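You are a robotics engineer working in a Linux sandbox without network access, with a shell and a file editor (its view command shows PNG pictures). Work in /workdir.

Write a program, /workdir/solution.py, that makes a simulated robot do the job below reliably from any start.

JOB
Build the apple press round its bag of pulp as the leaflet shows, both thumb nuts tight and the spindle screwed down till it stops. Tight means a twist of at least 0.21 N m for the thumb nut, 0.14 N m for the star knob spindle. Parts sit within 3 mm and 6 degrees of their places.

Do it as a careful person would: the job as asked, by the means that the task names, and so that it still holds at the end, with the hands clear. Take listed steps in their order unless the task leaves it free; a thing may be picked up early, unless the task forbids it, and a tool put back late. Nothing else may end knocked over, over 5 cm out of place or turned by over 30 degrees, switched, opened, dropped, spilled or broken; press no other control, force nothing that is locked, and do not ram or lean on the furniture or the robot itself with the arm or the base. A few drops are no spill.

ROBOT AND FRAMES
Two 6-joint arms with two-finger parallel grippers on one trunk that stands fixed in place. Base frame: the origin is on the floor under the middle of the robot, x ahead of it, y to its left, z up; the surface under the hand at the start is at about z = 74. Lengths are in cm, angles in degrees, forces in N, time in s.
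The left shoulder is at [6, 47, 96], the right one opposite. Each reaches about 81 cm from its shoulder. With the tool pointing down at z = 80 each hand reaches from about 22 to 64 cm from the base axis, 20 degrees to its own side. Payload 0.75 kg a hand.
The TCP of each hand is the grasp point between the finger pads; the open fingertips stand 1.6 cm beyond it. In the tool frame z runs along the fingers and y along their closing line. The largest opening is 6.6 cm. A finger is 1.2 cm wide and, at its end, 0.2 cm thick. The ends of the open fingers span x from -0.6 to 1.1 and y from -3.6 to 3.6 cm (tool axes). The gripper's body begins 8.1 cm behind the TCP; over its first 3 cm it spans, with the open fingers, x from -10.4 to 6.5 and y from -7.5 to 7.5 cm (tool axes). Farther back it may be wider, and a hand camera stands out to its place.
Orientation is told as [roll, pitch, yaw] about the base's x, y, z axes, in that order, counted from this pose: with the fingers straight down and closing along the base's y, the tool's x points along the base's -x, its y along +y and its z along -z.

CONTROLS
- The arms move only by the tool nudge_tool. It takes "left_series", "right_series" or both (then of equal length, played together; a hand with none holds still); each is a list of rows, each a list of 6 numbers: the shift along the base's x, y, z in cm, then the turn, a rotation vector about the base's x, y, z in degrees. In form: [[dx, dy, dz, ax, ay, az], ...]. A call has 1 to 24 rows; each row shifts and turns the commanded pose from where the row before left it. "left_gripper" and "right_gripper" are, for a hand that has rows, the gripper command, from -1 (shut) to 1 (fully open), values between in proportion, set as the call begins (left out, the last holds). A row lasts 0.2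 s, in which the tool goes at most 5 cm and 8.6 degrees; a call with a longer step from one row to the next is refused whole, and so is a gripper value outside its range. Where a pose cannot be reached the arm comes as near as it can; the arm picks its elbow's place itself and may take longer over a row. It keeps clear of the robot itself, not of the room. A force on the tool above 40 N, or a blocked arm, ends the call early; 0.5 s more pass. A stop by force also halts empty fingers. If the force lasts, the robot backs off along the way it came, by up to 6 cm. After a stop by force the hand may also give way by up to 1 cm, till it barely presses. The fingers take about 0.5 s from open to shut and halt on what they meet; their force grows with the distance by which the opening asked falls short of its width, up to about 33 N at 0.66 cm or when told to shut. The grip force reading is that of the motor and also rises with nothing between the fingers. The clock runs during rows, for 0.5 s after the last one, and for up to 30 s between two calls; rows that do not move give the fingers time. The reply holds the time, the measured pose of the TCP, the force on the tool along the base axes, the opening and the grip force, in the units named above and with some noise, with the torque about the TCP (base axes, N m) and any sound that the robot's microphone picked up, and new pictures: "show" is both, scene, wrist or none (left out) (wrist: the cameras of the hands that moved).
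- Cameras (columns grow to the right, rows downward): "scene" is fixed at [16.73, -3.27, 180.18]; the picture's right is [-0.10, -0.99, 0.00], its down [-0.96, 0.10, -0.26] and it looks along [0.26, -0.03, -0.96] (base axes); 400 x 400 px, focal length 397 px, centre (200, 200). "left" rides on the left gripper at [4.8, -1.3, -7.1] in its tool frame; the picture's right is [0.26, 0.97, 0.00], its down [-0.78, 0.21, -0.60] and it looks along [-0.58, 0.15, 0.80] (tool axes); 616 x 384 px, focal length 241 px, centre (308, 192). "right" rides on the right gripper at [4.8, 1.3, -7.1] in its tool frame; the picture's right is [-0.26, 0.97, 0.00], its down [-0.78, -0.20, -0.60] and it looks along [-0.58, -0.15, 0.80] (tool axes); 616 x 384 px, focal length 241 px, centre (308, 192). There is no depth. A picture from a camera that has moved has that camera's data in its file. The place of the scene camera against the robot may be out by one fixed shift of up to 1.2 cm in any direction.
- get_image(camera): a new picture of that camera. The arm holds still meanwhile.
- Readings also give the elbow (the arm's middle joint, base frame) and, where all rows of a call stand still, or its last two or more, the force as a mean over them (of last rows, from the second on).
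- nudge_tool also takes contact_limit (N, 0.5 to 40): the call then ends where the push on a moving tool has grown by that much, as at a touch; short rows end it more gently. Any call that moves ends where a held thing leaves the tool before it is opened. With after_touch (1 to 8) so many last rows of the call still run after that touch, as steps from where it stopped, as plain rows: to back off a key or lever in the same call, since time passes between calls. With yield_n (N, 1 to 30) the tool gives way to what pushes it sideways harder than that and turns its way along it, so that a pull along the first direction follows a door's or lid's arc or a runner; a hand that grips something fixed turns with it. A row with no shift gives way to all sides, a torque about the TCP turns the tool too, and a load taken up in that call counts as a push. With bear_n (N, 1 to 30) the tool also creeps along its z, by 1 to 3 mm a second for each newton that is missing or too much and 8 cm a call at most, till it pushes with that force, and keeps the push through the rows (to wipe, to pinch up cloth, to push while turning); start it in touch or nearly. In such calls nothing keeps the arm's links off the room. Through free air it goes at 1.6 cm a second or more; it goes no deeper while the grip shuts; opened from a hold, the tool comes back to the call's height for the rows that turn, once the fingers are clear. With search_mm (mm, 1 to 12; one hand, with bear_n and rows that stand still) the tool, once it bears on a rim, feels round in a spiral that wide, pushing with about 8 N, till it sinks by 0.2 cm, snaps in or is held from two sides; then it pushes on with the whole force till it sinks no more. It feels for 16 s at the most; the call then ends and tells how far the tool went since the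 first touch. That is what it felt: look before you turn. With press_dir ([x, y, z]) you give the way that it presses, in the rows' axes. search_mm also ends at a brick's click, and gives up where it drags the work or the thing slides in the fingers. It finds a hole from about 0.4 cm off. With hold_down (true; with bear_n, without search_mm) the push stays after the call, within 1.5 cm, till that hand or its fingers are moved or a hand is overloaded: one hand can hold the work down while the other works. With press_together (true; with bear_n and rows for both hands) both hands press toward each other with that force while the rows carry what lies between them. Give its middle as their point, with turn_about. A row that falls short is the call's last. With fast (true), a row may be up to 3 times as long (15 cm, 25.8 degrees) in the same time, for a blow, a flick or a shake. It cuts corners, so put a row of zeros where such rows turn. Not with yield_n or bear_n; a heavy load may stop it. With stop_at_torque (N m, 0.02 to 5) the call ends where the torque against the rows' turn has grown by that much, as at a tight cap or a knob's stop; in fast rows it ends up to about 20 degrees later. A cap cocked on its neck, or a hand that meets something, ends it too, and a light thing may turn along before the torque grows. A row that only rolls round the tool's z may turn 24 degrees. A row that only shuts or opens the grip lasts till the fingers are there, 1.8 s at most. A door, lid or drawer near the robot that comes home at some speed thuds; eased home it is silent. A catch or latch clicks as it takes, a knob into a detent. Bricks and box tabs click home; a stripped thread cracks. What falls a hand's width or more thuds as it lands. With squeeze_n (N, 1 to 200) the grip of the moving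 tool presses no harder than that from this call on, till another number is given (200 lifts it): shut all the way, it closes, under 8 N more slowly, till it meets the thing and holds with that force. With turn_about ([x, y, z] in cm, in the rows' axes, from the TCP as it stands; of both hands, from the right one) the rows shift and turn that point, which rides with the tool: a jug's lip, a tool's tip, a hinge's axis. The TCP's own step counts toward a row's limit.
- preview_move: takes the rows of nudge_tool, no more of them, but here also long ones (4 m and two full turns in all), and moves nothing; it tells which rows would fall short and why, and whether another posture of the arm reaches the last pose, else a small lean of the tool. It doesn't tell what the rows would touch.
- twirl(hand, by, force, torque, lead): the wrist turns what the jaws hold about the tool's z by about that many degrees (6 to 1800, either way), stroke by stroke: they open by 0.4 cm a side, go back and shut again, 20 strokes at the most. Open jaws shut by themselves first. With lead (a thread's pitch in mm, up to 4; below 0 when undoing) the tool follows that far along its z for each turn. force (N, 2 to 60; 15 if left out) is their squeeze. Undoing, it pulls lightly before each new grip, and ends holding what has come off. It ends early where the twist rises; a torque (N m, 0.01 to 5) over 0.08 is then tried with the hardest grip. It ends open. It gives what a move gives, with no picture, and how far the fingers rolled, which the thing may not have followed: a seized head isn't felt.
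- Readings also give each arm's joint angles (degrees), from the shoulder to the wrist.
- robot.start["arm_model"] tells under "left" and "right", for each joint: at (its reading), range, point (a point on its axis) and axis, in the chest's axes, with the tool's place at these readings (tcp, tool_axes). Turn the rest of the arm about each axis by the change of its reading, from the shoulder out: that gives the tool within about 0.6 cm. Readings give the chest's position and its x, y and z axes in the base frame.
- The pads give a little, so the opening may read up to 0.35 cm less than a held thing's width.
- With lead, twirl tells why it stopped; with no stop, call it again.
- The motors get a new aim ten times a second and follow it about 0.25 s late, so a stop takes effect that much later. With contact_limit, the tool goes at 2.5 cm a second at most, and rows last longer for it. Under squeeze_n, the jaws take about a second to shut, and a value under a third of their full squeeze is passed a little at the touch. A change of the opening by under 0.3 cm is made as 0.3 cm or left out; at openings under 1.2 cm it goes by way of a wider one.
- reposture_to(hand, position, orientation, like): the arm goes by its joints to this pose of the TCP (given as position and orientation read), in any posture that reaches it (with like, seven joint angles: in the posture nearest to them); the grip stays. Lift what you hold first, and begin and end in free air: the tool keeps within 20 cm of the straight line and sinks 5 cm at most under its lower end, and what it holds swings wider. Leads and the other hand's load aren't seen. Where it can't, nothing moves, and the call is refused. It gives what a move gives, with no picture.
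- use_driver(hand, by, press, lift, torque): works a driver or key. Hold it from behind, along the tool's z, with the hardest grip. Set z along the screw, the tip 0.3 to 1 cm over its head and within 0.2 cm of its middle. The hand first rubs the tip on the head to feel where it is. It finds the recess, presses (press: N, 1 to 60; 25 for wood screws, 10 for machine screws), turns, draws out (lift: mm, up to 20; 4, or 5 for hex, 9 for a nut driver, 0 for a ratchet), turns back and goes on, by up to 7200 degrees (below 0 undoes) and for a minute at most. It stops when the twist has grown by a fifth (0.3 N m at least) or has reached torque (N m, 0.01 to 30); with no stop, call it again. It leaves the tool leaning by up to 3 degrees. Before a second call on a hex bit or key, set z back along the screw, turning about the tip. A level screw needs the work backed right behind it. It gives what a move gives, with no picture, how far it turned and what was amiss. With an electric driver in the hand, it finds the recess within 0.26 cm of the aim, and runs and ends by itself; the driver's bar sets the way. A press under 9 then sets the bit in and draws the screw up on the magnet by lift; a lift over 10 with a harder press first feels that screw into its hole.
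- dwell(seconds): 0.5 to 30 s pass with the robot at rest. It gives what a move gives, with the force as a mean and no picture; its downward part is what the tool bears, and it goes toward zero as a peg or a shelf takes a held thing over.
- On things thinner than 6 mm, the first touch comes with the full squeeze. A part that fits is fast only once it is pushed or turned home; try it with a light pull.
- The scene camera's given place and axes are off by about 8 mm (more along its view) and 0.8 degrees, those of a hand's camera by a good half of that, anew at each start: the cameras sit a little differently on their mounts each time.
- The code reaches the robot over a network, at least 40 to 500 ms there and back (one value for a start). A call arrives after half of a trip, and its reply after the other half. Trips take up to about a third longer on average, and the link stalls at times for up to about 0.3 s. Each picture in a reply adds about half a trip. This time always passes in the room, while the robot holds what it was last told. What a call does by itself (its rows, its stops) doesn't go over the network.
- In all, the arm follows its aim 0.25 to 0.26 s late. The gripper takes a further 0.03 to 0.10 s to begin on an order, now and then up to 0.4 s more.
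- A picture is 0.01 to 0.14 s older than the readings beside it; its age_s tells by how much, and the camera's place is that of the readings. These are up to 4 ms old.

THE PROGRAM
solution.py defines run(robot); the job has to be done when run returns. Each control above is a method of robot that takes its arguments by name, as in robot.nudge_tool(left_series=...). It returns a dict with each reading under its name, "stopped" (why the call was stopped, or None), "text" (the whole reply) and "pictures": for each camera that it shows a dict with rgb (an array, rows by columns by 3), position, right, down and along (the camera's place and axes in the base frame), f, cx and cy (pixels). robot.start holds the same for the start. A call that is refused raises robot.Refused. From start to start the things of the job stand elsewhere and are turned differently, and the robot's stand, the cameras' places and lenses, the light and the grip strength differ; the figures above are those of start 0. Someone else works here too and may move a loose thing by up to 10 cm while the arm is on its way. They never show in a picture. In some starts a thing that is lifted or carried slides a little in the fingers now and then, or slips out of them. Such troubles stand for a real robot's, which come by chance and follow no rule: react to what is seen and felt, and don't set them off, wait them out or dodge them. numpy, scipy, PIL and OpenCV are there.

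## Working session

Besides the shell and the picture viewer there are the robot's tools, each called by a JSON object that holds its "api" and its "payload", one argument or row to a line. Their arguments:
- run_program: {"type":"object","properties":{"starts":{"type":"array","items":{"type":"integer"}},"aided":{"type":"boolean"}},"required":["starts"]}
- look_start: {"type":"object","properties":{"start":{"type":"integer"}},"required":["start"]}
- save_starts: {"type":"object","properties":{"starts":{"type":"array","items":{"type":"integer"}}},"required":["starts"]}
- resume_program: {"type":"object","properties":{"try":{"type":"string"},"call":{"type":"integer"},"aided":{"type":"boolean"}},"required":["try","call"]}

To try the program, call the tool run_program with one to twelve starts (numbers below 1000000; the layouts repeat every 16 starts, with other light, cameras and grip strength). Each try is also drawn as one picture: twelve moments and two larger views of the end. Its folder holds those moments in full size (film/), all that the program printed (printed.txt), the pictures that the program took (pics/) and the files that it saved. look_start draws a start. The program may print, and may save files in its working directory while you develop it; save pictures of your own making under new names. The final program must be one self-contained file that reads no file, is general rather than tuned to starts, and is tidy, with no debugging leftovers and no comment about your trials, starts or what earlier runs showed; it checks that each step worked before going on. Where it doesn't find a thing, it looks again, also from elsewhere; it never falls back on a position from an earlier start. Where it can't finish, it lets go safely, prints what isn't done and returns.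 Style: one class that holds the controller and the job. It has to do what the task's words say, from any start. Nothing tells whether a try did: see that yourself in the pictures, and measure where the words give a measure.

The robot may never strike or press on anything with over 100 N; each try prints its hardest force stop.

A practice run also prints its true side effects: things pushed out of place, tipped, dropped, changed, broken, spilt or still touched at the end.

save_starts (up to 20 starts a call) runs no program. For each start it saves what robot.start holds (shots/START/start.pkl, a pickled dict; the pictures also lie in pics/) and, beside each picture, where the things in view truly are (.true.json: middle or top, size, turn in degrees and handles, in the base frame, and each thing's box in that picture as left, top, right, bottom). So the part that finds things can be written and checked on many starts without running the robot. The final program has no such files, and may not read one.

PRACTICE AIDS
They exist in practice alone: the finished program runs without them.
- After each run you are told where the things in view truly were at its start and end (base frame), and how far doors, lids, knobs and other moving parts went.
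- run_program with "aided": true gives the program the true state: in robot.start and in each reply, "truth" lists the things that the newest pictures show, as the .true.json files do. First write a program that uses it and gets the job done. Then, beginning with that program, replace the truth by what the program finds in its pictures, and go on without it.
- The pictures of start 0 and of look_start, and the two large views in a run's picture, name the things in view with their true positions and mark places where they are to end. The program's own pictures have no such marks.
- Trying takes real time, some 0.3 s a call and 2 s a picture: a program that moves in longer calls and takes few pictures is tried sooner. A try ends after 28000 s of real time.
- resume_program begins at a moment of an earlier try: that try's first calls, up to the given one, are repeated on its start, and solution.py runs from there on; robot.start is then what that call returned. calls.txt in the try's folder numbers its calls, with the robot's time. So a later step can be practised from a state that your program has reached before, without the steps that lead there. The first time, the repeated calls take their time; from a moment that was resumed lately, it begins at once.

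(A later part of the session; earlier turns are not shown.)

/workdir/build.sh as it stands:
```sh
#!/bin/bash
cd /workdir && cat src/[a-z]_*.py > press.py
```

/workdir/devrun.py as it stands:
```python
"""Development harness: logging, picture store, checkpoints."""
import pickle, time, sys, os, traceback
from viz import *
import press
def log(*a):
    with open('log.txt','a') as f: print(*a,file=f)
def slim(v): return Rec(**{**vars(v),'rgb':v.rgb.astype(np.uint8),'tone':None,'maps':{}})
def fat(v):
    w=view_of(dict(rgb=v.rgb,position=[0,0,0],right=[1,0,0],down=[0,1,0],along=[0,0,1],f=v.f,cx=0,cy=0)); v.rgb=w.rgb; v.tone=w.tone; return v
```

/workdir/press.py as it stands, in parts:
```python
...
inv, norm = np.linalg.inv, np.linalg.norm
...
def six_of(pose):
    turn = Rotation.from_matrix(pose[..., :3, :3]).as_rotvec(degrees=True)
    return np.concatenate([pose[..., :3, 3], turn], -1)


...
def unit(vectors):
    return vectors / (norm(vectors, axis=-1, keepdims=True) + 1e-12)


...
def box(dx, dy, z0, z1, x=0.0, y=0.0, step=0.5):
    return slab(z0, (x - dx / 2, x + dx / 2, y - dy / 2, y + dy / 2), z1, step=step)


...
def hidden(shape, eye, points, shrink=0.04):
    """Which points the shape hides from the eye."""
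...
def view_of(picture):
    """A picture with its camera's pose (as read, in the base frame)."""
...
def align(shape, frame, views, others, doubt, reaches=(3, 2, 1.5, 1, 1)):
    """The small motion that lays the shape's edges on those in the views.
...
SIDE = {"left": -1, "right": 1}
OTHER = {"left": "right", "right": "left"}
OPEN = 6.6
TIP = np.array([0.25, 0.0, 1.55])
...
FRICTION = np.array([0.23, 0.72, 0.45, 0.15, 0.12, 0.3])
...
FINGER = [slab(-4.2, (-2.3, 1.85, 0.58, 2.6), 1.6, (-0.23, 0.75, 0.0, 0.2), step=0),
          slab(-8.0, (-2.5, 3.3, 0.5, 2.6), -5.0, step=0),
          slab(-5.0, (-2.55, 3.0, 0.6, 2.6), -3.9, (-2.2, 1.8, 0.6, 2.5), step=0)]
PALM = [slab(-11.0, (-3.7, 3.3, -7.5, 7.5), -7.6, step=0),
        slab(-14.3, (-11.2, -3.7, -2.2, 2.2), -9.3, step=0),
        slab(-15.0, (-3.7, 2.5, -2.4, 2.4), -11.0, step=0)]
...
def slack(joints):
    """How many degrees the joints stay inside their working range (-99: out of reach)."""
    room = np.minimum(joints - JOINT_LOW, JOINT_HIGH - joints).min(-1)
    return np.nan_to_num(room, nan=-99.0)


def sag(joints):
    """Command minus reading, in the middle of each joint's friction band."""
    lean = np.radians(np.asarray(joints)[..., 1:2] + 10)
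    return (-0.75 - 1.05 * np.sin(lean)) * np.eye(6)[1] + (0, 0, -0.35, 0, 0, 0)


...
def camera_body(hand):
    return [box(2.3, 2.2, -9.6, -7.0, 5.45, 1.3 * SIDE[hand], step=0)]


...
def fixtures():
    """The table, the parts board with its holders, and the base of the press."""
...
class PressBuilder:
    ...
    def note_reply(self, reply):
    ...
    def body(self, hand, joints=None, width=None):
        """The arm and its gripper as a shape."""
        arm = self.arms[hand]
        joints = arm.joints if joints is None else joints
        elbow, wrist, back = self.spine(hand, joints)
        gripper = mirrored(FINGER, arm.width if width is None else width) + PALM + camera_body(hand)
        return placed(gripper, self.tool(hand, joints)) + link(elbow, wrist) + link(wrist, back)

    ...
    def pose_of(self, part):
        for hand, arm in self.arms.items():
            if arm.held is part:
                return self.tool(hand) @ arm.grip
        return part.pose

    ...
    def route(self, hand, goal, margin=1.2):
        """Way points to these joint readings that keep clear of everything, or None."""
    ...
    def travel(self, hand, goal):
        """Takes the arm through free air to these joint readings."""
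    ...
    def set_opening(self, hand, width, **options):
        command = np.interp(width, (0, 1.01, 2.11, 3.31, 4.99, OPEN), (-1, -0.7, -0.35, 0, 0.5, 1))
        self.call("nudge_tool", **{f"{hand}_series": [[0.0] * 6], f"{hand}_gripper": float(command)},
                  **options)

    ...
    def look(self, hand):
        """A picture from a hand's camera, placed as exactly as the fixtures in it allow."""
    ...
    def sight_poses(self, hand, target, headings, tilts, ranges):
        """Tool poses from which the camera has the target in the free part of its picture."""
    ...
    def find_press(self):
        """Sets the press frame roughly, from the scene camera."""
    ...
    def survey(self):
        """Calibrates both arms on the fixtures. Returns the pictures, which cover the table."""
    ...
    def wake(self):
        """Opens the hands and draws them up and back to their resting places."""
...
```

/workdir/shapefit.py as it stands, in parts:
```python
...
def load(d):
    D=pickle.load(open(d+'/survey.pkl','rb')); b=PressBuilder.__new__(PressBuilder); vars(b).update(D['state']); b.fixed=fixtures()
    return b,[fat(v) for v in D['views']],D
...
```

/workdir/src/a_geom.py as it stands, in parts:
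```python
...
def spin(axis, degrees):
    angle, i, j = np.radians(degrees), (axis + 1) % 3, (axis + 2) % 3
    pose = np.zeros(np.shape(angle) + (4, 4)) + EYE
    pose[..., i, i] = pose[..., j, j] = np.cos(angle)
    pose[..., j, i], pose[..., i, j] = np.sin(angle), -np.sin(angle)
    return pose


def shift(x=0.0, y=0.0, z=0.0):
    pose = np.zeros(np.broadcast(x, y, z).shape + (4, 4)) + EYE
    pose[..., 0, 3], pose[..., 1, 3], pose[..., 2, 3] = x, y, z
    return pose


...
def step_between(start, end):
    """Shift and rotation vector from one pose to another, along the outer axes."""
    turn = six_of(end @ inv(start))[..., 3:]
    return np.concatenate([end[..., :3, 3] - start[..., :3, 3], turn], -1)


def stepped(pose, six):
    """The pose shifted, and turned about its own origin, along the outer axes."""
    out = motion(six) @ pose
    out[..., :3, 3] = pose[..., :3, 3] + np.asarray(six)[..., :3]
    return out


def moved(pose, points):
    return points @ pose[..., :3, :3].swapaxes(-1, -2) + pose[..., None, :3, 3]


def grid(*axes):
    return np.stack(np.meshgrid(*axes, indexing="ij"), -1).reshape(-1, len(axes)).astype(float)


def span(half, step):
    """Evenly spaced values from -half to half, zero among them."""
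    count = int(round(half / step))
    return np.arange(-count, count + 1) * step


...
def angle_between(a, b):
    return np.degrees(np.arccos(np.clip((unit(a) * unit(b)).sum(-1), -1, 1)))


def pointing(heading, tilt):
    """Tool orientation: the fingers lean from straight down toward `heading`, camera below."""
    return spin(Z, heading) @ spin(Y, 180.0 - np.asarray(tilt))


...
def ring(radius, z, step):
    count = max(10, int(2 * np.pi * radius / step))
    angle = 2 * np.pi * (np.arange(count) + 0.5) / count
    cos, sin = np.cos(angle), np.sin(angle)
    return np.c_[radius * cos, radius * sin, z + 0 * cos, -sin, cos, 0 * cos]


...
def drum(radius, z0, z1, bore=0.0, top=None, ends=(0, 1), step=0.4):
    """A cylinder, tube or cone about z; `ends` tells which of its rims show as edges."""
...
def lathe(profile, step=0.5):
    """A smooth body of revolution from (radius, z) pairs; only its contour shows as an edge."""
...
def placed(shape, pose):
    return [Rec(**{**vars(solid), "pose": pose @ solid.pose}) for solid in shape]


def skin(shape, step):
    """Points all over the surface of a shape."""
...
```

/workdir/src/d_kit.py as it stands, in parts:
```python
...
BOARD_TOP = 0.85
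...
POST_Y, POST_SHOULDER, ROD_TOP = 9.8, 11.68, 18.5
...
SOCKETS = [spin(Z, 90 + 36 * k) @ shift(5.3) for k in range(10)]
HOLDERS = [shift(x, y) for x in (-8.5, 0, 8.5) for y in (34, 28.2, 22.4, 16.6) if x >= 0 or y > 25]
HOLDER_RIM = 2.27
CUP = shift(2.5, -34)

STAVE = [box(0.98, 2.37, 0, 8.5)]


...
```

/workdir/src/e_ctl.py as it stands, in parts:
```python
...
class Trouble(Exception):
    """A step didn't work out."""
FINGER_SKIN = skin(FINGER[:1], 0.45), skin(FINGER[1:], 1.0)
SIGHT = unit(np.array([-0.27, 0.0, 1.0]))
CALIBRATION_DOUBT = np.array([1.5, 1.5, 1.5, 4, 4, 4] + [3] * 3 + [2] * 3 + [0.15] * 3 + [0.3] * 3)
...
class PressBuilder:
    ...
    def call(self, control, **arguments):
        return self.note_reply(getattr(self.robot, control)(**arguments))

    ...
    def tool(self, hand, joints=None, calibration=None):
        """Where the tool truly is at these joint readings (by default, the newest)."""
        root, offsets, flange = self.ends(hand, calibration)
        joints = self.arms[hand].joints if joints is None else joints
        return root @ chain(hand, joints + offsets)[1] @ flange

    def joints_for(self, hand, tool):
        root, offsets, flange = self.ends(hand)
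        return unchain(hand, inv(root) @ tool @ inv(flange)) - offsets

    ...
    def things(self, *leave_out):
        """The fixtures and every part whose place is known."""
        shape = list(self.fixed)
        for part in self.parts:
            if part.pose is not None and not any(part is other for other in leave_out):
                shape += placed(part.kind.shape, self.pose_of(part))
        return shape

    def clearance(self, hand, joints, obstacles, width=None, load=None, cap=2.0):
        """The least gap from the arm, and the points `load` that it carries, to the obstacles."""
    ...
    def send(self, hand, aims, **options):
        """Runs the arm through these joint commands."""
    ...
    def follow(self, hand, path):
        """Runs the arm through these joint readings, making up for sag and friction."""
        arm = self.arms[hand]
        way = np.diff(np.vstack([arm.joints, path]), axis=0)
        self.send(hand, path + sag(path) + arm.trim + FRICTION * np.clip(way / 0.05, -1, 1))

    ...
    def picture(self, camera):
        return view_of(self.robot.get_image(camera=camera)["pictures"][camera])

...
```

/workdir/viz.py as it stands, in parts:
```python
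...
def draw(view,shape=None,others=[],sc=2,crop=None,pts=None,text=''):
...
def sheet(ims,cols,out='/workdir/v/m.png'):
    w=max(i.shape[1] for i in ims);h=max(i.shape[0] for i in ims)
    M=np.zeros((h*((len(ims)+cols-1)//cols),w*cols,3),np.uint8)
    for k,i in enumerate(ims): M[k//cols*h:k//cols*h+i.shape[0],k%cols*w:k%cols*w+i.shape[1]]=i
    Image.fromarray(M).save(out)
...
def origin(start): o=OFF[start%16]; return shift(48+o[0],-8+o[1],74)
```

```bash
cd /workdir && python - <<'E'
import re
s=open('src/d_kit.py').read()
s=s.replace('''CUP = shift(2.5, -34)

STAVE = [box(0.98, 2.37, 0, 8.5)]
''','''CUP = shift(1.9, -34.5)
UPRIGHT = spin(Z, np.arange(0, 360, 10.0))


def holds(width, yaws, tilts, heights, depth, price=0.0, x=0.0, y=0.0):
    """Ways to hold a part: the fingertips reach `depth` beyond the point (x, y, height)."""
    yaw, tilt, height = grid(yaws, tilts, heights).T
    poses = shift(x, y, height) @ pointing(yaw, tilt) @ shift(-TIP[X], 0, depth - TIP[Z])
    return [Rec(pose=pose, width=width, price=price + (lean / 45) ** 2)
            for pose, lean in zip(poses, tilt)]


def kind(name, shape, turns, ways):
    """A sort of part; `turns` are the turns that leave it looking the same."""
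    return Rec(name=name, shape=shape, skin=skin(shape, 0.45), turns=turns, holds=ways)


STAVE = kind("stave", [box(0.98, 2.37, 0, 8.5, step=0.3)], UPRIGHT[::18],
             holds(0.98, [90], span(54, 6), [7.4], 0.8) + holds(2.37, [0], span(48, 6), [7.4], 0.7, 0.5))
HOOP = kind("hoop", [drum(6.49, 1.4, 1.78, bore=4.64, ends=[1]), drum(6.49, 0, 1.4, bore=6.1, ends=[0])],
            UPRIGHT, holds(1.85, [0], span(36, 6), [1.2], 0.6, y=5.56)
            + holds(1.85, [0], span(36, 6), [1.2], 0.6, y=-5.56))
BAG = kind("bag", lathe([(3.7, 0), (4.2, 0.7), (4.2, 4.9), (3.3, 5.6), (1.0, 6.0)])
           + [drum(0.95, 6.0, 8.05, top=1.285, ends=[1])], UPRIGHT,
           holds(2.2, [0], span(42, 6), [7.2], 0.6))
PLATE = kind("plate", [drum(4.2, 0, 1.42), drum(2.0, 1.42, 3.8, ends=[1])], UPRIGHT,
             holds(4.0, [0], span(42, 6), [2.8], 0.7))
SLEEVE = kind("sleeve", [drum(0.858, 0, 3.6, bore=0.42, step=0.25)],
              np.vstack([UPRIGHT, shift(z=3.6) @ spin(X, 180) @ UPRIGHT]),
              holds(1.72, [0], span(90, 6), [2.4], 0.5))
BEAM = kind("beam", [box(3.16, 22.58, 0, 1.55)] + [
    Rec(kind="wires", pose=shift(y=y), edges=ring(r, 1.55, 0.25))
    for y, r in ((-POST_Y, 0.43), (0, 0.6), (POST_Y, 0.43))], UPRIGHT[::18],
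    holds(3.16, [90], span(42, 6), [0.9], 0.55))
NUT = kind("nut", [drum(1.456, 0.45, 1.6, bore=0.37, step=0.25), drum(0.9, 0, 0.45, bore=0.37, step=0)],
           UPRIGHT, holds(2.91, [0], span(42, 6), [1.05], 0.5))
SPINDLE = kind("spindle", [drum(0.5, 0, 5.3, ends=[0], step=0.25), drum(1.04, 5.3, 6.3, ends=[0]),
                           drum(2.2, 6.3, 7.8)], UPRIGHT,
               holds(4.2, [0], span(90, 6), [7.05], 0.6))
''')
s=s.replace('''    return shape
''','''    shape += placed([drum(1.6, BOARD_TOP, 3.8, bore=0.7, ends=[1])], CUP)
    shape += [box(0.56, 0.56, BOARD_TOP, 2.1, -8.8, y, step=0) for y in (16.7, 22.5)]
    shape += [box(5.6, 1.4, BOARD_TOP, 2.1, 10.5, y, step=0) for y in (-19.5, -32.5)]
    return shape
''')
open('src/d_kit.py','w').write(s)
s=open('src/e_ctl.py').read()
s=s.replace('''        return view_of(self.robot.get_image(camera=camera)["pictures"][camera])''','''        return view_of(self.call("get_image", camera=camera)["pictures"][camera])''')
open('src/e_ctl.py','w').write(s)
E
cat > src/f_fine.py <<'E'

    # -- fine moves

    def steer(self, hand, tool, point=TIP, within=0.05, tries=6):
        """Brings a point of the tool to where this pose puts it. Returns the remaining miss."""
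        arm, goal = self.arms[hand], self.joints_for(hand, tool)
        spot = np.array([point])
        for k in range(tries + 1):
            miss = (moved(tool, spot) - moved(self.tool(hand), spot))[0]
            gap = goal - arm.joints
            if k == tries or norm(miss * (1, 1, 0.4)) < within and abs(gap).max() < 0.6:
                return miss
            alone = moved(self.tool(hand, arm.joints + np.diag(gap)), spot) - moved(self.tool(hand), spot)
            effect = np.maximum(norm(alone[:, 0] * (1, 1, 0.4), axis=1), abs(gap) * within)
            active = effect >= min(0.5 * within, effect.max())
            aim = goal + sag(goal) + arm.trim + FRICTION * np.sign(gap)
            self.send(hand, [np.where(active, aim, arm.aim)])
            arm.trim = arm.trim + 0.5 * active * (goal - arm.joints).clip(-1, 1)

    def line(self, hand, start, end, step=0.7):
        """Joint readings along the straight way between two tool poses."""
        way = step_between(start, end)
        count = int(max(norm(way[:3]) / step, norm(way[3:]) / (6 * step))) + 1
        parts = np.arange(1, count + 1)[:, None] / count
        return self.joints_for(hand, stepped(start, way * parts))

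    def glide(self, hand, end, step=0.7, start=None):
        """Moves the tool straight to a pose. Returns by how much it falls short."""
        path = self.line(hand, self.tool(hand) if start is None else start, end, step)
        if slack(path).min() < -6:
            raise Trouble(f"the {hand} arm doesn't reach")
        self.follow(hand, path)
        return (end - self.tool(hand))[:3, 3]

    # -- choosing a hold

    def stages(self, tools, rise):
        """For tool poses at a part: the pose itself, drawn back, and lifted with the part."""
        return np.stack([tools, tools @ shift(z=-BACK_OFF), shift(z=rise) @ tools], -3)

    def reach_cost(self, hand, tools, rise):
        joints = self.joints_for(hand, self.stages(tools, rise))
        room = slack(joints).min(-1)
        low = moved(tools, HAND_CORNERS)[..., Z].min(-1)
        roll = abs(joints[..., 0, [3, 5]]).sum(-1)
        cost = 6 / (2 + room.clip(0, None)) + np.nan_to_num(roll / 200) ** 2
        return np.where((room > 1) & (low > 0.1), cost, np.inf)

    def room_cost(self, hand, tool, hold, obstacles):
        joints = self.joints_for(hand, np.array(
            [tool @ shift(z=-back) for back in (0, BACK_OFF / 3, BACK_OFF)]))
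        gap = self.clearance(hand, joints, obstacles, min(hold.width + SPARE, OPEN), cap=0.8).min()
        return np.inf if gap < 0.12 else 2 * max(0.8 - gap, 0) ** 2 / 0.5

    def plan(self, part, source, target, hands=tuple(SIDE)):
        """The best way for one hand to take a part from one place to another, or None."""
        kind, obstacles, best = part.kind, self.things(part), None
        grips = np.array([hold.pose for hold in kind.holds])
        prices = np.array([hold.price for hold in kind.holds])
        for hand in hands:
            tools = [place.pose @ kind.turns @ grips[:, None] for place in (source, target)]
            costs = np.array([self.reach_cost(hand, one, place.rise)
                              for one, place in zip(tools, (source, target))])
            checked = np.zeros(costs.shape, bool)
            for _ in range(400):
                totals = costs.min(2).sum(0) + prices
                k = totals.argmin()
                if totals[k] >= (np.inf if best is None else best.cost):
                    break
                turns = costs[:, k].argmin(1)
                fresh = [end for end in (0, 1) if not checked[end, k, turns[end]]]
                if not fresh:
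                    best = Rec(hand=hand, hold=kind.holds[k], cost=totals[k], turns=kind.turns[turns])
                for end in fresh[:1]:
                    spot = end, k, turns[end]
                    checked[spot] = True
                    costs[spot] += self.room_cost(hand, tools[end][spot[1:]], kind.holds[k], obstacles)
        return best
E
python - <<'E'
s=open('/workdir/src/e_ctl.py').read()
s=s.replace('''SIGHT = unit''','''HAND_CORNERS = np.vstack([solid.corners for solid in FINGER[:1] + PALM + camera_body("left")])
BACK_OFF, SPARE = 3.5, 1.0
SIGHT = unit''')
open('/workdir/src/e_ctl.py','w').write(s)
E
./build.sh; cat > t4.py <<'E'
from shapefit import *
b,_,D=load('runs/012_start0')
for a in b.arms.values(): a.calibration=np.zeros(18)
for st in (0,1,2,4,9):
    b.base=inv(origin(st)); print('start',st); t=time.time()
    b.parts=[Rec(kind=STAVE,pose=H@shift(z=BOARD_TOP),steady=True) for H in HOLDERS]
    for p in b.parts:
        row=[]
        for S in SOCKETS:
            r=b.plan(p,Rec(pose=p.pose,rise=2.5),Rec(pose=S@shift(z=3.3),rise=2.5))
            row.append('    -     ' if r is None else '%s%s%3d %4.1f'%(r.hand[0],'fe'[r.hold.width>1],angle_between(r.hold.pose[:3,2],np.array([0,0,-1.])),r.cost))
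        print(p.pose[:2,3],'|'.join(row))
    print(time.time()-t)
E
python t4.py
```

```text
start 0
[-8.5 34. ] lf 42  2.2|le 42  5.1|le 24  2.1|lf 30  2.1|lf 42  2.5|    -     |    -     |    -     |    -     |    -     
[-8.5 28.2] lf 42  2.3|le 42  4.8|le 24  2.0|lf 30  2.1|lf 42  2.6|    -     |    -     |    -     |    -     |    -     
[ 0. 34.] lf 42  2.4|le 42  5.4|le 24  2.0|lf 30  2.0|lf 42  2.6|    -     |    -     |    -     |    -     |    -     
[ 0.  28.2] lf 42  2.4|le 42  5.1|le 24  1.9|lf 30  2.0|lf 42  2.5|    -     |    -     |    -     |    -     |    -     
[ 0.  22.4] lf 36  2.6|le 42  4.5|le 24  1.9|lf 30  1.9|lf 36  3.4|    -     |    -     |    -     |    -     |    -     
[ 0.  16.6] lf 36  2.5|le 42  4.4|le 36  2.3|lf 30  1.9|lf 36  3.9|    -     |    -     |    -     |    -     |    -     
[ 8.5 34. ] lf 42  2.5|le 42  5.2|le 24  1.8|lf 30  2.0|lf 42  2.5|    -     |    -     |    -     |    -     |    -     
[ 8.5 28.2] lf 42  2.6|le 42  4.9|le 24  1.8|lf 30  2.0|lf 42  2.5|    -     |    -     |    -     |    -     |    -     
[ 8.5 22.4] lf 36  2.6|le 42  4.7|le 24  1.9|lf 30  2.0|lf 36  3.5|    -     |    -     |    -     |    -     |    -     
[ 8.5 16.6] lf 36  2.7|    -     |lf 30  3.9|lf 30  2.2|lf 36  4.1|    -     |    -     |    -     |    -     |    -     
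1.1270296573638916
start 1
[-8.5 34. ] lf 42  1.9|lf  0  0.8|lf  0  0.8|lf  6  0.8|lf 18  1.1|lf 42  2.2|le 24  2.4|le 30  2.2|le 36  2.7|lf  6  1.6
[-8.5 28.2] lf 42  1.9|lf  0  0.8|lf  0  0.7|lf  6  0.8|lf 18  1.1|lf 42  2.2|le 24  2.1|le 30  2.2|le 36  2.7|lf  6  1.6
[ 0. 34.] lf 42  2.0|lf  0  0.8|lf  0  0.8|lf 12  0.8|lf 18  1.1|lf 42  2.4|le 24  2.0|le 24  2.3|le 36  3.2|lf  6  1.6
[ 0.  28.2] lf 42  2.1|lf  0  0.8|lf  0  0.7|lf 12  0.8|lf 18  1.0|lf 42  2.4|le 24  1.9|le 24  2.2|le 36  3.7|lf  6  1.6
[ 0.  22.4] lf 36  2.2|lf  6  0.8|lf  6  0.7|lf 12  0.8|lf 18  1.0|le 30  2.3|le 24  1.9|le 30  2.1|le 36  3.4|lf  6  1.6
[ 0.  16.6] lf 36  2.3|lf 12  1.0|lf 12  0.8|lf 12  0.7|lf 18  0.9|le 36  2.6|le 36  2.2|le 36  2.4|le 36  3.2|lf 12  2.4
[ 8.5 34. ] lf 42  2.1|lf  0  0.9|lf  0  0.8|lf 12  0.9|lf 18  1.1|le 30  2.2|le 24  1.8|le 24  2.0|le 36  4.1|lf  6  1.7
[ 8.5 28.2] lf 42  2.2|lf  0  0.9|lf  0  0.8|lf 12  0.8|lf 18  1.1|le 30  2.1|le 24  1.7|le 30  2.0|le 36  3.3|lf  6  1.7
[ 8.5 22.4] lf 36  2.3|lf  0  0.9|lf  6  0.9|lf 12  0.8|lf 18  1.0|le 30  2.1|le 24  1.7|le 30  1.9|le 36  3.1|lf  6  1.7
[ 8.5 16.6] lf 36  2.3|lf  6  1.1|lf  6  1.0|lf 12  0.9|lf 18  1.1|lf 36  2.7|    -     |    -     |    -     |lf  6  1.8
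1.715578556060791
start 2
[-8.5 34. ] lf 48  3.3|le 42  4.8|le 36  2.9|    -     |lf 54  3.5|    -     |    -     |    -     |    -     |    -     
[-8.5 28.2] lf 48  3.4|le 42  4.5|le 36  2.8|    -     |lf 54  3.7|    -     |    -     |    -     |    -     |    -     
[ 0. 34.] lf 48  3.4|le 42  5.1|le 36  2.8|    -     |lf 54  3.6|    -     |    -     |    -     |    -     |    -     
[ 0.  28.2] lf 48  3.5|le 42  4.8|le 36  2.6|    -     |lf 54  3.8|    -     |    -     |    -     |    -     |    -     
[ 0.  22.4]     -     |le 42  4.1|le 36  2.5|    -     |    -     |    -     |    -     |    -     |    -     |    -     
[ 0.  16.6]     -     |le 42  4.1|le 36  2.5|    -     |    -     |    -     |    -     |    -     |    -     |    -     
[ 8.5 34. ] lf 48  3.7|le 42  4.7|le 36  2.4|    -     |lf 54  3.8|    -     |    -     |    -     |    -     |    -     
[ 8.5 28.2] lf 48  3.9|le 42  4.4|le 36  2.4|    -     |lf 54  4.0|    -     |    -     |    -     |    -     |    -     
[ 8.5 22.4]     -     |le 42  4.4|le 36  2.4|    -     |    -     |    -     |    -     |    -     |    -     |    -     
[ 8.5 16.6]     -     |    -     |    -     |    -     |    -     |    -     |    -     |    -     |    -     |    -     
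0.7345418930053711
start 4
[-8.5 34. ] lf 42  2.1|le 42  5.4|le 24  1.9|lf 24  1.7|lf 36  2.1|    -     |    -     |    -     |    -     |    -     
[-8.5 28.2] lf 42  2.2|le 42  5.0|le 24  1.8|lf 24  1.7|lf 36  2.1|    -     |    -     |    -     |    -     |    -     
[ 0. 34.] lf 42  2.3|le 42  5.8|le 24  1.6|lf 24  1.7|lf 36  2.1|    -     |    -     |    -     |    -     |    -     
[ 0.  28.2] lf 42  2.4|le 42  5.2|le 24  1.6|lf 24  1.7|lf 36  2.0|    -     |    -     |    -     |    -     |    -     
[ 0.  22.4] lf 36  2.4|le 42  4.5|le 24  1.6|lf 24  1.6|lf 36  2.0|    -     |    -     |    -     |    -     |    -     
[ 0.  16.6] lf 36  2.4|le 42  4.4|le 36  2.2|lf 24  1.6|lf 36  2.0|    -     |    -     |    -     |    -     |    -     
[ 8.5 34. ] lf 42  2.6|le 42  5.3|le 24  1.5|lf 24  1.8|lf 36  2.2|    -     |    -     |    -     |    -     |    -     
[ 8.5 28.2] lf 42  2.6|le 42  4.9|le 24  1.6|lf 24  1.9|lf 36  2.2|    -     |    -     |    -     |    -     |    -     
[ 8.5 22.4] lf 36  2.7|le 42  4.7|le 24  1.6|lf 24  2.2|lf 36  2.3|    -     |    -     |    -     |    -     |    -     
[ 8.5 16.6] lf 36  4.6|    -     |    -     |    -     |lf 36  4.6|    -     |    -     |    -     |    -     |    -     
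1.038099765777588
start 9
[-8.5 34. ] lf 42  3.1|le 42  4.8|le 36  2.6|lf 30  3.6|lf 54  3.6|    -     |    -     |    -     |    -     |    -     
[-8.5 28.2] rf 42  2.3|rf 30  2.4|le 36  2.6|rf 30  3.1|rf 36  2.1|rf 42  2.5|    -     |    -     |rf 30  2.9|rf 30  3.0
[ 0. 34.] lf 48  3.3|le 42  5.1|le 36  2.9|lf 30  3.4|lf 54  3.5|    -     |    -     |    -     |    -     |    -     
[ 0.  28.2] lf 48  3.4|le 42  4.9|le 36  2.8|lf 30  3.4|lf 54  3.8|    -     |    -     |    -     |    -     |    -     
[ 0.  22.4] lf 42  4.7|le 42  4.3|le 36  2.7|lf 30  3.3|    -     |    -     |    -     |    -     |    -     |    -     
[ 0.  16.6] re 36  2.5|re 30  2.5|re 30  2.4|re 30  2.5|re 30  2.6|re 36  3.0|re 30  2.4|re 36  2.6|re 36  2.5|re 36  2.6
[ 8.5 34. ] lf 48  3.3|le 42  4.9|le 36  2.8|lf 30  3.4|lf 54  3.6|    -     |    -     |    -     |    -     |    -     
[ 8.5 28.2] lf 48  3.4|le 42  4.7|le 36  2.6|lf 30  3.3|lf 54  3.8|    -     |    -     |    -     |    -     |    -     
[ 8.5 22.4] lf 42  4.7|le 42  4.6|le 36  2.6|lf 30  3.3|    -     |    -     |    -     |    -     |    -     |    -     
[ 8.5 16.6]     -     |    -     |    -     |lf 30  3.4|    -     |    -     |    -     |    -     |    -     |    -     
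1.8876655101776123
```

```bash
cd /workdir && cat > t4.py <<'E'
from shapefit import *
b,_,D=load('runs/012_start0')
for a in b.arms.values(): a.calibration=np.zeros(18)
H=holds(.98,[90],np.arange(0,91,6.),[7.4],.6)
for st in (0,2,4,9):
    b.base=inv(origin(st)); print('start',st)
    b.parts=[]
    for P in (shift(8.5,16.6,.85),shift(8.5,22.4,.85),shift(0,16.6,.85)):
        T=P@spin(Z,180)@np.array([h.pose for h in H]); J=b.joints_for('left',b.stages(T,2.2))
        print(P[:2,3],slack(J).min(1).round(),b.clearance('left',np.nan_to_num(J[:,0]),b.things(),2).round(1))
    for k,S in enumerate(SOCKETS):
      for hand in SIDE:
        o=[]
        for sg in (0,180):
            T=S@shift(z=3.3)@spin(Z,sg)@np.array([h.pose for h in H]); J=b.joints_for(hand,b.stages(T,2.2))
            ok=(slack(J).min(1)>2)&(b.clearance(hand,np.nan_to_num(J[:,0]),b.things(),2)>.2)
            o+=list(np.arange(0,91,6)[ok]*(1 if sg else -1))
        if st in(2,4): print(k,hand,[int(x) for x in sorted(o)])
E
python t4.py; python - <<'E'
import sys; sys.path.insert(0,'/workdir')
from shapefit import *
b,V,D=load('/workdir/runs/012_start0'); V=[fat(v) for v in pickle.load(open('/workdir/v0.pkl','rb'))]
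s=pickle.load(open('/workdir/shots/0/start.pkl','rb'))
print(s['arm_model']['left'])
E
```

```text
start 0
[ 8.5 16.6] [-99. -99. -99.  -5.   5.   8.  10.  11.  11.  11.  10.   8.   6.   4.   1.  -3.] [ 2.   2.   2.   2.   2.   2.   2.   2.   2.   2.   2.   2.   1.8  1.   0.1 -1. ]
[ 8.5 22.4] [-99.   5.   9.  12.  14.  16.  16.  16.  16.  15.  13.  11.   9.   6.   4.   0.] [ 2.   2.   2.   2.   2.   2.   2.   2.   2.   2.   2.   2.   1.8  1.   0.1 -1. ]
[ 0.  16.6] [13. 17. 20. 22. 24. 25. 26. 26. 25. 24. 23. 21. 18. 15. 12.  9.] [-0.5  0.3  1.1  2.   2.   2.   2.   2.   2.   2.   2.   2.   1.8  1.   0.1 -1. ]
start 2
[ 8.5 16.6] [-99. -99. -99. -99. -99. -99. -99. -99.  -5.  -3.  -3.  -4.  -6.  -9. -12. -16.] [ 2.   2.   2.   2.   2.   2.   2.   2.   2.   2.   2.   2.   1.8  1.   0.1 -1. ]
[ 8.5 22.4] [-99. -99. -99. -99. -99.  -0.   2.   4.   4.   4.   3.   1.  -1.  -4.  -7. -10.] [ 2.   2.   2.   2.   2.   2.   2.   2.   2.   2.   2.   2.   1.8  1.   0.1 -1. ]
[ 0.  16.6] [-99.   0.   9.  12.  15.  17.  18.  18.  18.  17.  16.  14.  12.   9.   6.   3.] [ 2.   0.3  1.1  2.   2.   2.   2.   2.   2.   2.   2.   2.   1.8  1.   0.1 -1. ]
0 left [48, 54, 60, 66, 72]
0 right [30, 36, 42, 48, 54, 60, 66, 72, 78, 84, 90]
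1 left []
1 right [12, 18, 24, 30, 36, 42, 60, 66]
2 left []
2 right [0, 0, 6, 12, 18, 24, 30]
3 left []
3 right [-12, -6, 0, 0, 6, 12, 18, 24, 30]
4 left [-84, -78, -72, -66, -60, -54]
4 right [-84, -78, -72, -66, -60, -54, -48, -42, -36, -30, -24, -18, -12, -6, 0]
5 left []
5 right [-90, -84, -78, -72, -66, -60, -54, -48, -42, -36, -30]
6 left []
6 right []
7 left []
7 right []
8 left []
8 right []
9 left []
9 right []
start 4
[ 8.5 16.6] [-99. -99. -99. -99. -99.  -6.   1.   3.   3.   3.   2.   0.  -2.  -4.  -7. -11.] [ 2.   2.   2.   2.   2.   2.   2.   2.   2.   2.   2.   2.   1.8  1.   0.1 -1. ]
[ 8.5 22.4] [-99. -99. -99.   2.   6.   7.   8.   8.   8.   7.   5.   3.   1.  -2.  -5.  -8.] [ 2.   2.   2.   2.   2.   2.   2.   2.   2.   2.   2.   2.   1.8  1.   0.1 -1. ]
[ 0.  16.6] [10. 14. 17. 19. 21. 22. 22. 22. 21. 20. 19. 16. 14. 11.  8.  5.] [-0.5  0.3  1.1  2.   2.   2.   2.   2.   2.   2.   2.   2.   1.8  1.   0.1 -1. ]
0 left [30, 36, 42, 48, 54, 60, 66, 72, 78, 84, 90]
0 right [48, 54, 60, 66, 72]
1 left []
1 right [24, 30, 36, 42, 48, 60, 66, 72]
2 left [-30]
2 right [12, 18, 24, 30]
3 left [-30, -24]
3 right [6, 12, 18, 24, 30]
4 left [-84, -78, -72, -66, -60, -54, -48, -42, -36]
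4 right [-60, -54, -48, -42, -36, -30, -24, -18, -12]
5 left []
5 right [-90, -84, -78, -72, -66, -60, -54, -48, -42, -36, -30]
6 left []
6 right []
7 left []
7 right []
8 left []
8 right []
9 left []
9 right []
start 9
[ 8.5 16.6] [-99. -99. -99.   6.  10.  13.  15.  15.  16.  15.  14.  13.  11.   8.   5.   2.] [ 2.   2.   2.   2.   2.   2.   2.   2.   2.   2.   2.   2.   1.8  1.   0.1 -1. ]
[ 8.5 22.4] [ 1. 10. 14. 17. 19. 20. 21. 21. 21. 20. 18. 16. 14. 12.  9.  5.] [ 2.   2.   2.   2.   2.   2.   2.   2.   2.   2.   2.   2.   1.8  1.   0.1 -1. ]
[ 0.  16.6] [12. 17. 20. 23. 25. 27. 28. 27. 27. 26. 25. 23. 21. 18. 14. 11.] [-0.5  0.3  1.1  2.   2.   2.   2.   2.   2.   2.   2.   2.   1.8  1.   0.1 -1. ]
{'at': [39.07, 1.97, 0.0, 81.49, 0.06, 97.76, 38.97], 'range': [[-175.0, 175.0], [-104.0, 70.0], [0.0, 0.0], [2.0, 178.0], [-175.0, 175.0], [-105.0, 126.0], [-175.0, 175.0]], 'point': [[6.0, 47.0, -4.8], [6.0, 47.0, 0.0], [6.0, 47.0, 0.0], [11.42, 42.6, 29.78], [26.85, 30.08, 32.06], [34.56, 23.82, 33.2], [34.38, 23.95, 22.73]], 'axis': [[0.0, 0.0, -1.0], [0.6302, 0.7764, 0.0], [0.0, 0.0, 0.0], [0.6302, 0.7764, 0.0], [-0.7714, 0.6261, -0.114], [0.6303, 0.7764, -0.0011], [0.017, -0.0124, 0.9998]], 'slides': [False, False, False, False, False, False, False], 'tcp': [34.23, 24.07, 13.23], 'tool_axes': [[-0.9999, 0.001, 0.0163], [0.0012, 0.9999, 0.0124], [-0.0162, 0.0124, -0.9998]]}
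```

```bash
cd /workdir && cat > t4.py <<'E'
from shapefit import *
b,_,D=load('runs/012_start0')
for a in b.arms.values(): a.calibration=np.zeros(18)
A=np.arange(-90,91,3.)
def rng(a):
    a=sorted(a); out=[]
    for x in a:
        if out and x-out[-1][1]<4: out[-1][1]=x
        else: out.append([x,x])
    return ' '.join('%d..%d'%tuple(o) for o in out)
for st in (0,1,2,4,9):
    b.base=inv(origin(st)); print('start',st)
    for k,S in list(enumerate(SOCKETS))+[('h',shift(8.5,16.6,-2.45)),('h2',shift(8.5,22.4,-2.45))]:
      row=[]
      for hand in SIDE:
       for yaw,w in((90,.98),(0,2.37)):
        o=[];o2=[]
        b.parts=[Rec(kind=STAVE,pose=SOCKETS[(k+d)%10]@shift(z=3.3)) for d in range(1,10)] if type(k)==int else []
        full=b.things(); b.parts=[]
        H=holds(w,[yaw],A,[7.6],.6)
        for sg in (0,180):
            T=S@shift(z=3.3)@spin(Z,sg)@np.array([h.pose for h in H]); J=b.joints_for(hand,b.stages(T,2.0))
            ok=(slack(J[:,[0,2]]).min(1)>0)&(b.clearance(hand,np.nan_to_num(J[:,0]),b.things(),w+.6)>-.2)
            o+=list(A[ok]*(1 if sg else -1))
            o2+=list(A[ok&(b.clearance(hand,np.nan_to_num(J[:,0]),full,w+.6)>0.05)]*(1 if sg else -1))
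        if o: row.append(f"{hand[0]}{'fe'[w>1]} {rng(o)} ({rng(o2)})")
      print(k,' | '.join(row))
E
python t4.py
```

```text
start 0
0 lf 27..90 (27..45) | le 57..90 (63..90) | rf 9..90 (9..45) | re -51..-9 ()
1 le 15..45 () | rf 0..78 (0..45) | re -69..9 ()
2 lf -30..-30 (-30..-30) | le 21..90 (42..90) | rf -12..60 (-12..33) | re -27..90 (42..90)
3 lf -60..-24 (-33..-24) | rf -39..30 (-33..30) | re -21..87 (42..87)
4 lf -87..-36 (-45..-39) | rf -87..9 (-45..6) | re -18..78 (45..78)
5 rf -90..18 (-45..18) | re -21..9 57..90 (63..90)
6 le -57..-48 () | rf -12..3 (-12..3) | re -48..57 (42..57)
7 le -66..-66 () | rf -15..-3 (-12..-3) | re -84..-6 ()
8 rf -60..-24 (-33..-24) | re -84..-9 ()
9 re -69..-57 -48..-12 ()
h lf 18..84 (18..84) | le -24..-15 (-21..-15)
h2 lf 3..84 (3..84) | le -84..-3 (-84..-3)
start 1
0 lf -3..90 (-3..45) | le -3..9 57..90 (63..90) | re -51..-36 ()
1 lf -9..75 (-6..45) | le -6..39 54..63 (54..63) | rf 21..87 (21..45)
2 lf -30..9 (-30..9) | le -6..90 (42..90) | rf 12..60 (12..33)
3 lf -60..-3 (-33..-3) | le 3..81 (42..81) | rf 6..30 (6..30) | re 3..90 (42..90)
4 lf -87..-12 (-45..-12) | rf -42..-9 (-42..-9) | re 3..42 57..57 (42..42 57..57)
5 lf -87..-30 (-45..-30) | le -51..-27 () | rf -90..-6 (-45..-6) | re 6..9 57..90 (63..90)
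6 le -69..-63 -48..-24 ()
7 le -84..-24 ()
8 lf 15..15 () | le -75..-30 () | re -84..-33 ()
9 lf 6..12 (6..12) | re -51..-33 ()
h lf -9..84 (-9..84) | le -24..3 (-21..3)
h2 lf -27..84 (-27..84) | le -84..12 (-84..12)
start 2
0 lf 42..78 (42..45) | le 57..84 (63..84) | rf 21..90 (21..45) | re -51..-24 ()
1 le 24..48 66..66 (45..48 66..66) | rf 9..45 57..72 (9..45)
2 le 30..90 (42..90) | rf 0..60 (0..33) | re -3..90 (42..90)
3 lf -60..-33 () | rf -18..30 (-18..30) | re -9..90 (42..90)
4 lf -87..-45 () | rf -87..9 (-45..6) | re -9..78 (42..78)
5 rf -90..3 (-45..3) | re -6..9 57..90 (63..90)
6 rf -12..-6 (-12..-6)
7 re -84..-24 ()
8 re -84..-21 ()
9 re -69..-21 ()
h 
h2 lf 30..69 (30..69) | le -84..-15 (-84..-15)
start 4
0 lf 24..90 (24..45) | le 57..90 (63..90) | rf 39..81 (42..45) | re -51..-39 ()
1 le 15..45 60..69 (42..45 60..69) | rf 18..84 (18..45)
2 lf -30..-30 (-30..-30) | le 18..90 (42..90) | rf 9..60 (9..33) | re 21..78 (42..78)
3 lf -60..-24 (-33..-24) | rf 3..30 (3..30) | re 3..90 (42..90)
4 lf -87..-30 (-45..-30) | rf -66..-3 (-45..-3) | re 3..78 (42..78)
5 rf -90..-6 (-45..-6) | re 9..9 57..90 (63..90)
6 le -57..-45 ()
7 le -84..-51 ()
8 re -84..-30 ()
9 re -69..-63 -54..-30 ()
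h lf 33..66 (33..66) | le -24..-18 (-21..-18)
h2 lf 18..75 (18..75) | le -84..-9 (-84..-9)
start 9
0 lf 39..75 (39..45) | le 57..90 (63..90) | rf -21..90 (-21..45) | re -51..9 ()
1 le 18..45 63..63 (45..45 63..63) | rf -9..78 (-6..45) | re -69..66 (42..66)
2 le 30..90 (42..90) | rf -15..60 (-12..33) | re -66..90 (42..90)
3 lf -54..-30 (-33..-30) | rf -60..30 (-33..30) | re -39..78 (42..78)
4 lf -87..-45 () | rf -87..9 (-45..6) | re -36..36 42..78 (42..78)
5 rf -87..42 (-45..42) | re -51..9 57..90 (63..90)
6 le -60..-54 () | rf -12..24 (-12..24) | re -69..90 (42..90)
7 rf -15..21 (-12..21) | re -84..30 ()
8 rf -60..27 (-33..27) | re -84..12 ()
9 rf -42..9 (-42..6) | re -66..-51 -42..9 ()
h lf 15..84 (15..84) | le -24..-15 (-21..-15) | rf -66..-36 ()
h2 lf 0..84 (0..84) | le -84..0 (-84..0)
```

```bash
cd /workdir && cat > src/g_hand.py <<'E'

    # -- watching the work

    def watch(self, hand, part):
        """Puts the other hand's camera where it sees the held part across this hand's view."""
        other = OTHER[hand]
        arm, pose = self.arms[other], self.pose_of(part)
        points = moved(pose, part.kind.skin[::len(part.kind.skin) // 60 + 1])
        target = (points.mean(0) + pose[:3, 3]) / 2
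        first = target - (self.tool(hand) @ self.arms[hand].mount)[:3, 3]
        obstacles = self.things() + self.body(hand)
        screens = self.things(part) + self.body(hand)
        tools = self.sight_poses(other, target, span(75, 15), np.arange(-10, 80, 10), (18, 22, 27, 33, 40))[0]
        tools = np.concatenate([self.tool(other)[None], tools])
        joints, rays = self.joints_for(other, tools), target - (tools @ arm.mount)[:, :3, 3]
        costs = (norm(rays, axis=1) / 10 + 4 * abs(unit(rays) @ unit(first)) ** 2
                 + 1.5 * unit(rays)[:, Z] ** 2 + 1e3 * (slack(joints) < 4))
        costs[0] += 1e3 * (angle_between(rays[0], tools[0, :3, :3] @ SIGHT) > 18) - 0.5
        best = Rec(cost=100, index=None)
        for k in np.argsort(costs)[:120]:
            if costs[k] >= best.cost:
                break
            cost = costs[k] + 4 * hidden(screens, target - rays[k], points).mean()
            if cost < best.cost and self.clearance(other, joints[k], obstacles, cap=3.5)[0] > 3:
                best = Rec(cost=cost, index=k)
        log("watch", best, None if best.index is None else (rays[best.index], unit(rays[best.index]) @ unit(first)))  #dbg
        if best.index and self.route(other, joints[best.index]):
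            self.travel(other, joints[best.index])

    def measure_grip(self, hand, doubt):
        """Finds how the held part sits in the fingers, with both hands' cameras."""
        arm = self.arms[hand]
        views = [self.look(OTHER[hand]), self.look(hand)]
        pose, frame = self.pose_of(arm.held), self.tool(hand) @ shift(*TIP) @ shift(z=-0.6)
        fit = align(placed(arm.held.kind.shape, pose), frame, views, self.things(arm.held), doubt,
                    (6, 4, 3, 2, 1.5, 1, 1))
        arm.grip = inv(self.tool(hand)) @ fit.change @ pose
        log("grip", fit.six, round(fit.share, 2), fit.count)  #dbg
        show(self, views, arm.held)  #dbg
        return fit

    # -- taking and placing

    def fetch(self, part, plan, rise):
        """Takes hold of a part and lifts it."""
        hand, arm = plan.hand, self.arms[plan.hand]
        grip = plan.turns[0] @ plan.hold.pose
        self.set_opening(hand, min(plan.hold.width + SPARE, OPEN))
        self.travel(hand, self.joints_for(hand, part.pose @ grip @ shift(z=-BACK_OFF)))
        part.steady = False
        view = self.look(hand)
        fit = align(placed(part.kind.shape, part.pose), part.pose, [view], self.things(part),
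                    [0.1, 0.1, 0.03, 1, 1, 1])
        part.pose = fit.change @ part.pose
        log("before", fit.six, round(fit.share, 2), fit.count)  #dbg
        show(self, [view], part)  #dbg
        tool = part.pose @ grip
        self.steer(hand, tool @ shift(z=-2.5), within=0.1)
        short = self.glide(hand, tool)
        miss = self.steer(hand, tool, within=0.08, tries=3)
        log("at", short, miss)  #dbg
        self.set_opening(hand, 0)
        log("shut", arm.width, plan.hold.width, (self.tool(hand) - tool)[:3, 3])  #dbg
        arm.held, arm.grip = part, inv(self.tool(hand)) @ part.pose
        short = self.glide(hand, shift(z=rise) @ tool, 0.5)
        log("lift", short, arm.width, arm.force)  #dbg

    def deliver(self, hand, place, turn):
        """Sets the held part down in its place."""
        arm = self.arms[hand]
        part, goal = arm.held, place.pose @ turn
        self.travel(hand, self.joints_for(hand, shift(z=place.rise) @ goal @ inv(arm.grip)))
        self.watch(hand, part)
        for attempt in range(5):
            self.steer(hand, shift(z=place.entry + 0.6) @ goal @ inv(arm.grip), arm.grip[:3, 3], 0.1)
            self.measure_grip(hand, [0.2, 0.15, 0.2, 3, 4, 3])
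            tool = goal @ inv(arm.grip)
            miss = self.steer(hand, shift(z=place.entry + 0.25) @ tool, arm.grip[:3, 3], 0.05)
            short = self.glide(hand, shift(z=place.entry - 0.6) @ tool, 0.3, shift(z=place.entry + 0.25) @ tool)
            log("enter", miss, short, arm.force)  #dbg
            if short[Z] > -0.35:
                break
            self.glide(hand, shift(z=place.entry + 0.6) @ tool)
        else:
            raise Trouble(f"the {part.kind.name} doesn't go in")
        return tool

    def release(self, hand, width):
        arm = self.arms[hand]
        part = arm.held
        part.pose, arm.held = self.pose_of(part), None
        self.set_opening(hand, min(width + SPARE, OPEN))
        self.glide(hand, self.tool(hand) @ shift(z=-BACK_OFF))
E
cat > build.sh <<'E'
#!/bin/bash
cd /workdir && cat src/[a-z]_*.py > press.py
E
cat > devrun.py <<'E'
"""Development harness: logging, picture store, checkpoints."""
import pickle, time, sys, os, traceback
from viz import *
import press
def log(*a):
    with open('log.txt','a') as f: print(*a,file=f)
def slim(v): return Rec(**{**vars(v),'rgb':v.rgb.astype(np.uint8),'tone':None,'maps':{}})
def fat(v):
    w=view_of(dict(rgb=v.rgb,position=[0,0,0],right=[1,0,0],down=[0,1,0],along=[0,0,1],f=v.f,cx=0,cy=0)); v.rgb=w.rgb; v.tone=w.tone; return v
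COUNT=[0,0]
def show(b,views,part,pose=None):
    pose=b.pose_of(part) if pose is None else pose; COUNT[1]+=1
    os.makedirs('s',exist_ok=True)
    pickle.dump(dict(views=[slim(v) for v in views],kind=part.kind.name,pose=pose,others=b.things(part)[len(b.fixed):],tools={h:b.tool(h) for h in b.arms}),open('s/%03d.pkl'%COUNT[1],'wb'))
    log('  [s%d call %d]'%(COUNT[1],COUNT[0]))
press.log=log; press.show=show
class Proxy:
    def __init__(s,robot,base=0): s.r=robot; s.start=robot.start; s.Refused=robot.Refused; COUNT[0]=base; s.last=None
    def __getattr__(s,name):
        f=getattr(s.r,name)
        def g(**k):
            COUNT[0]+=1; r=f(**k); s.last=r
            odd={k2:v for k2,v in r.items() if k2 not in KNOWN and not k2.startswith(('left_','right_'))}
            if r.get('stopped') or odd: log('  !',COUNT[0],name,r.get('stopped'),odd)
            return r
        return g
KNOWN={'stopped','text','clock','chest position','chest axes','pictures','arm_model','truth'}
def checkpoint(b,name):
    st={k:v for k,v in vars(b).items() if k!='robot'}
    st['parts']=[Rec(**{**vars(p),'kind':p.kind.name}) for p in b.parts]
    st['arms']={h:Rec(**{**vars(a),'held':None if a.held is None else [p is a.held for p in b.parts].index(True)}) for h,a in b.arms.items()}
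    if 'views' in st: st['views']=[slim(v) for v in st['views']]
    pickle.dump((COUNT[0],st),open(name+'.ck','wb')); log('CHECKPOINT',name,COUNT[0],'cpu',round(time.process_time()),'clock',b.robot.last['clock'])
def restore(robot,path,cls=None):
    n,st=pickle.load(open(path,'rb')); b=(cls or PressBuilder).__new__(cls or PressBuilder); vars(b).update(st); b.fixed=fixtures()
    for p in b.parts: p.kind=getattr(press,p.kind.upper())
    for a in b.arms.values(): a.held=None if a.held is None else b.parts[a.held]
    if 'views' in st: b.views=[fat(v) for v in b.views]
    if robot: b.robot=Proxy(robot,n); b.note_reply(robot.start)
    return b
E
cat > sv.py <<'E'
"""sv.py RUN n1 n2 ... : shows stored fits"""
from devrun import *
import glob
d=glob.glob('/workdir/runs/%s*'%sys.argv[1])[0]; ims=[]; raw='-r' in sys.argv; wide='-w' in sys.argv
for n in [a for a in sys.argv[2:] if a[0]!='-']:
    D=pickle.load(open(d+'/s/%03d.pkl'%int(n),'rb')); K=getattr(press,D['kind'].upper()); S=placed(K.shape,D['pose']); P=moved(D['pose'],K.skin); c=(P.max(0)+P.min(0))/2; r=norm(P-c,axis=1).max()*1.25+.8
    for v in D['views']:
        v=fat(v)
        if wide: ims.append(draw(v,None if raw else S+fixtures(),D['others'],sc=1.4,text=n+v.hand))
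        else: ims.append(draw(v,None if raw else S,fixtures()+D['others'],sc=min(8,200/(r*241/norm(v.pose[:3,3]-c))),crop=(c,200),text=n+v.hand))
sheet(ims,min(len(ims),2 if wide else 4))
E
cat > solution.py <<'E'
import sys; sys.path.insert(0,'/workdir')
from devrun import *
def run(robot):
    b=PressBuilder(Proxy(robot))
    b.parts=[Rec(kind=STAVE,pose=H@shift(z=BOARD_TOP),steady=True) for H in HOLDERS]
    b.wake(); b.find_press()
    b.views=b.survey()
    for k,p in ((HOOP,shift(-15.53,-21.84,.85)),(BAG,shift(-7,-36.17,.85)),(PLATE,shift(2.5,-19,.85)),(SLEEVE,shift(-16.5,20.4,.85)),(SLEEVE,shift(-20.3,5.7,.858)@spin(Y,90)@shift(z=-1.8)),(BEAM,shift(10.5,-26,2.1)),(NUT,shift(-15.64,43.23,0)),(NUT,shift(12.15,31.5,.85)),(SPINDLE,shift(-2.4,-38.1,3.07)@spin(Y,-75)@shift(z=-7.8))):
        b.parts.append(Rec(kind=k,pose=p,steady=False))
    checkpoint(b,'survey')
    p=b.parts[1]; place=Rec(pose=SOCKETS[3]@shift(z=3.3),rise=2.5,entry=1.4)
    plan=b.plan(p,Rec(pose=p.pose,rise=2.5),place); log(plan)
    b.fetch(p,plan,2.5)
    tool=b.deliver(plan.hand,place,plan.turns[1]); h=plan.hand
    checkpoint(b,'in')
    for z in (.4,0,-.3,-.6,-1,-1.5,-2): log(z,b.glide(h,shift(z=z)@tool,.3),b.arms[h].force)
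    b.measure_grip(h,[0.2, 0.15, 0.2, 3, 4, 3]); log(six_of(inv(place.pose)@b.pose_of(p)))
    for z in (-1,0,.5,1,2): log(z,b.glide(h,shift(z=z)@tool,.3),b.arms[h].force)
    b.measure_grip(h,[0.2, 0.15, 0.2, 3, 4, 3]); log(six_of(inv(place.pose)@b.pose_of(p)))
E
./build.sh
```

```text
(no output)
```

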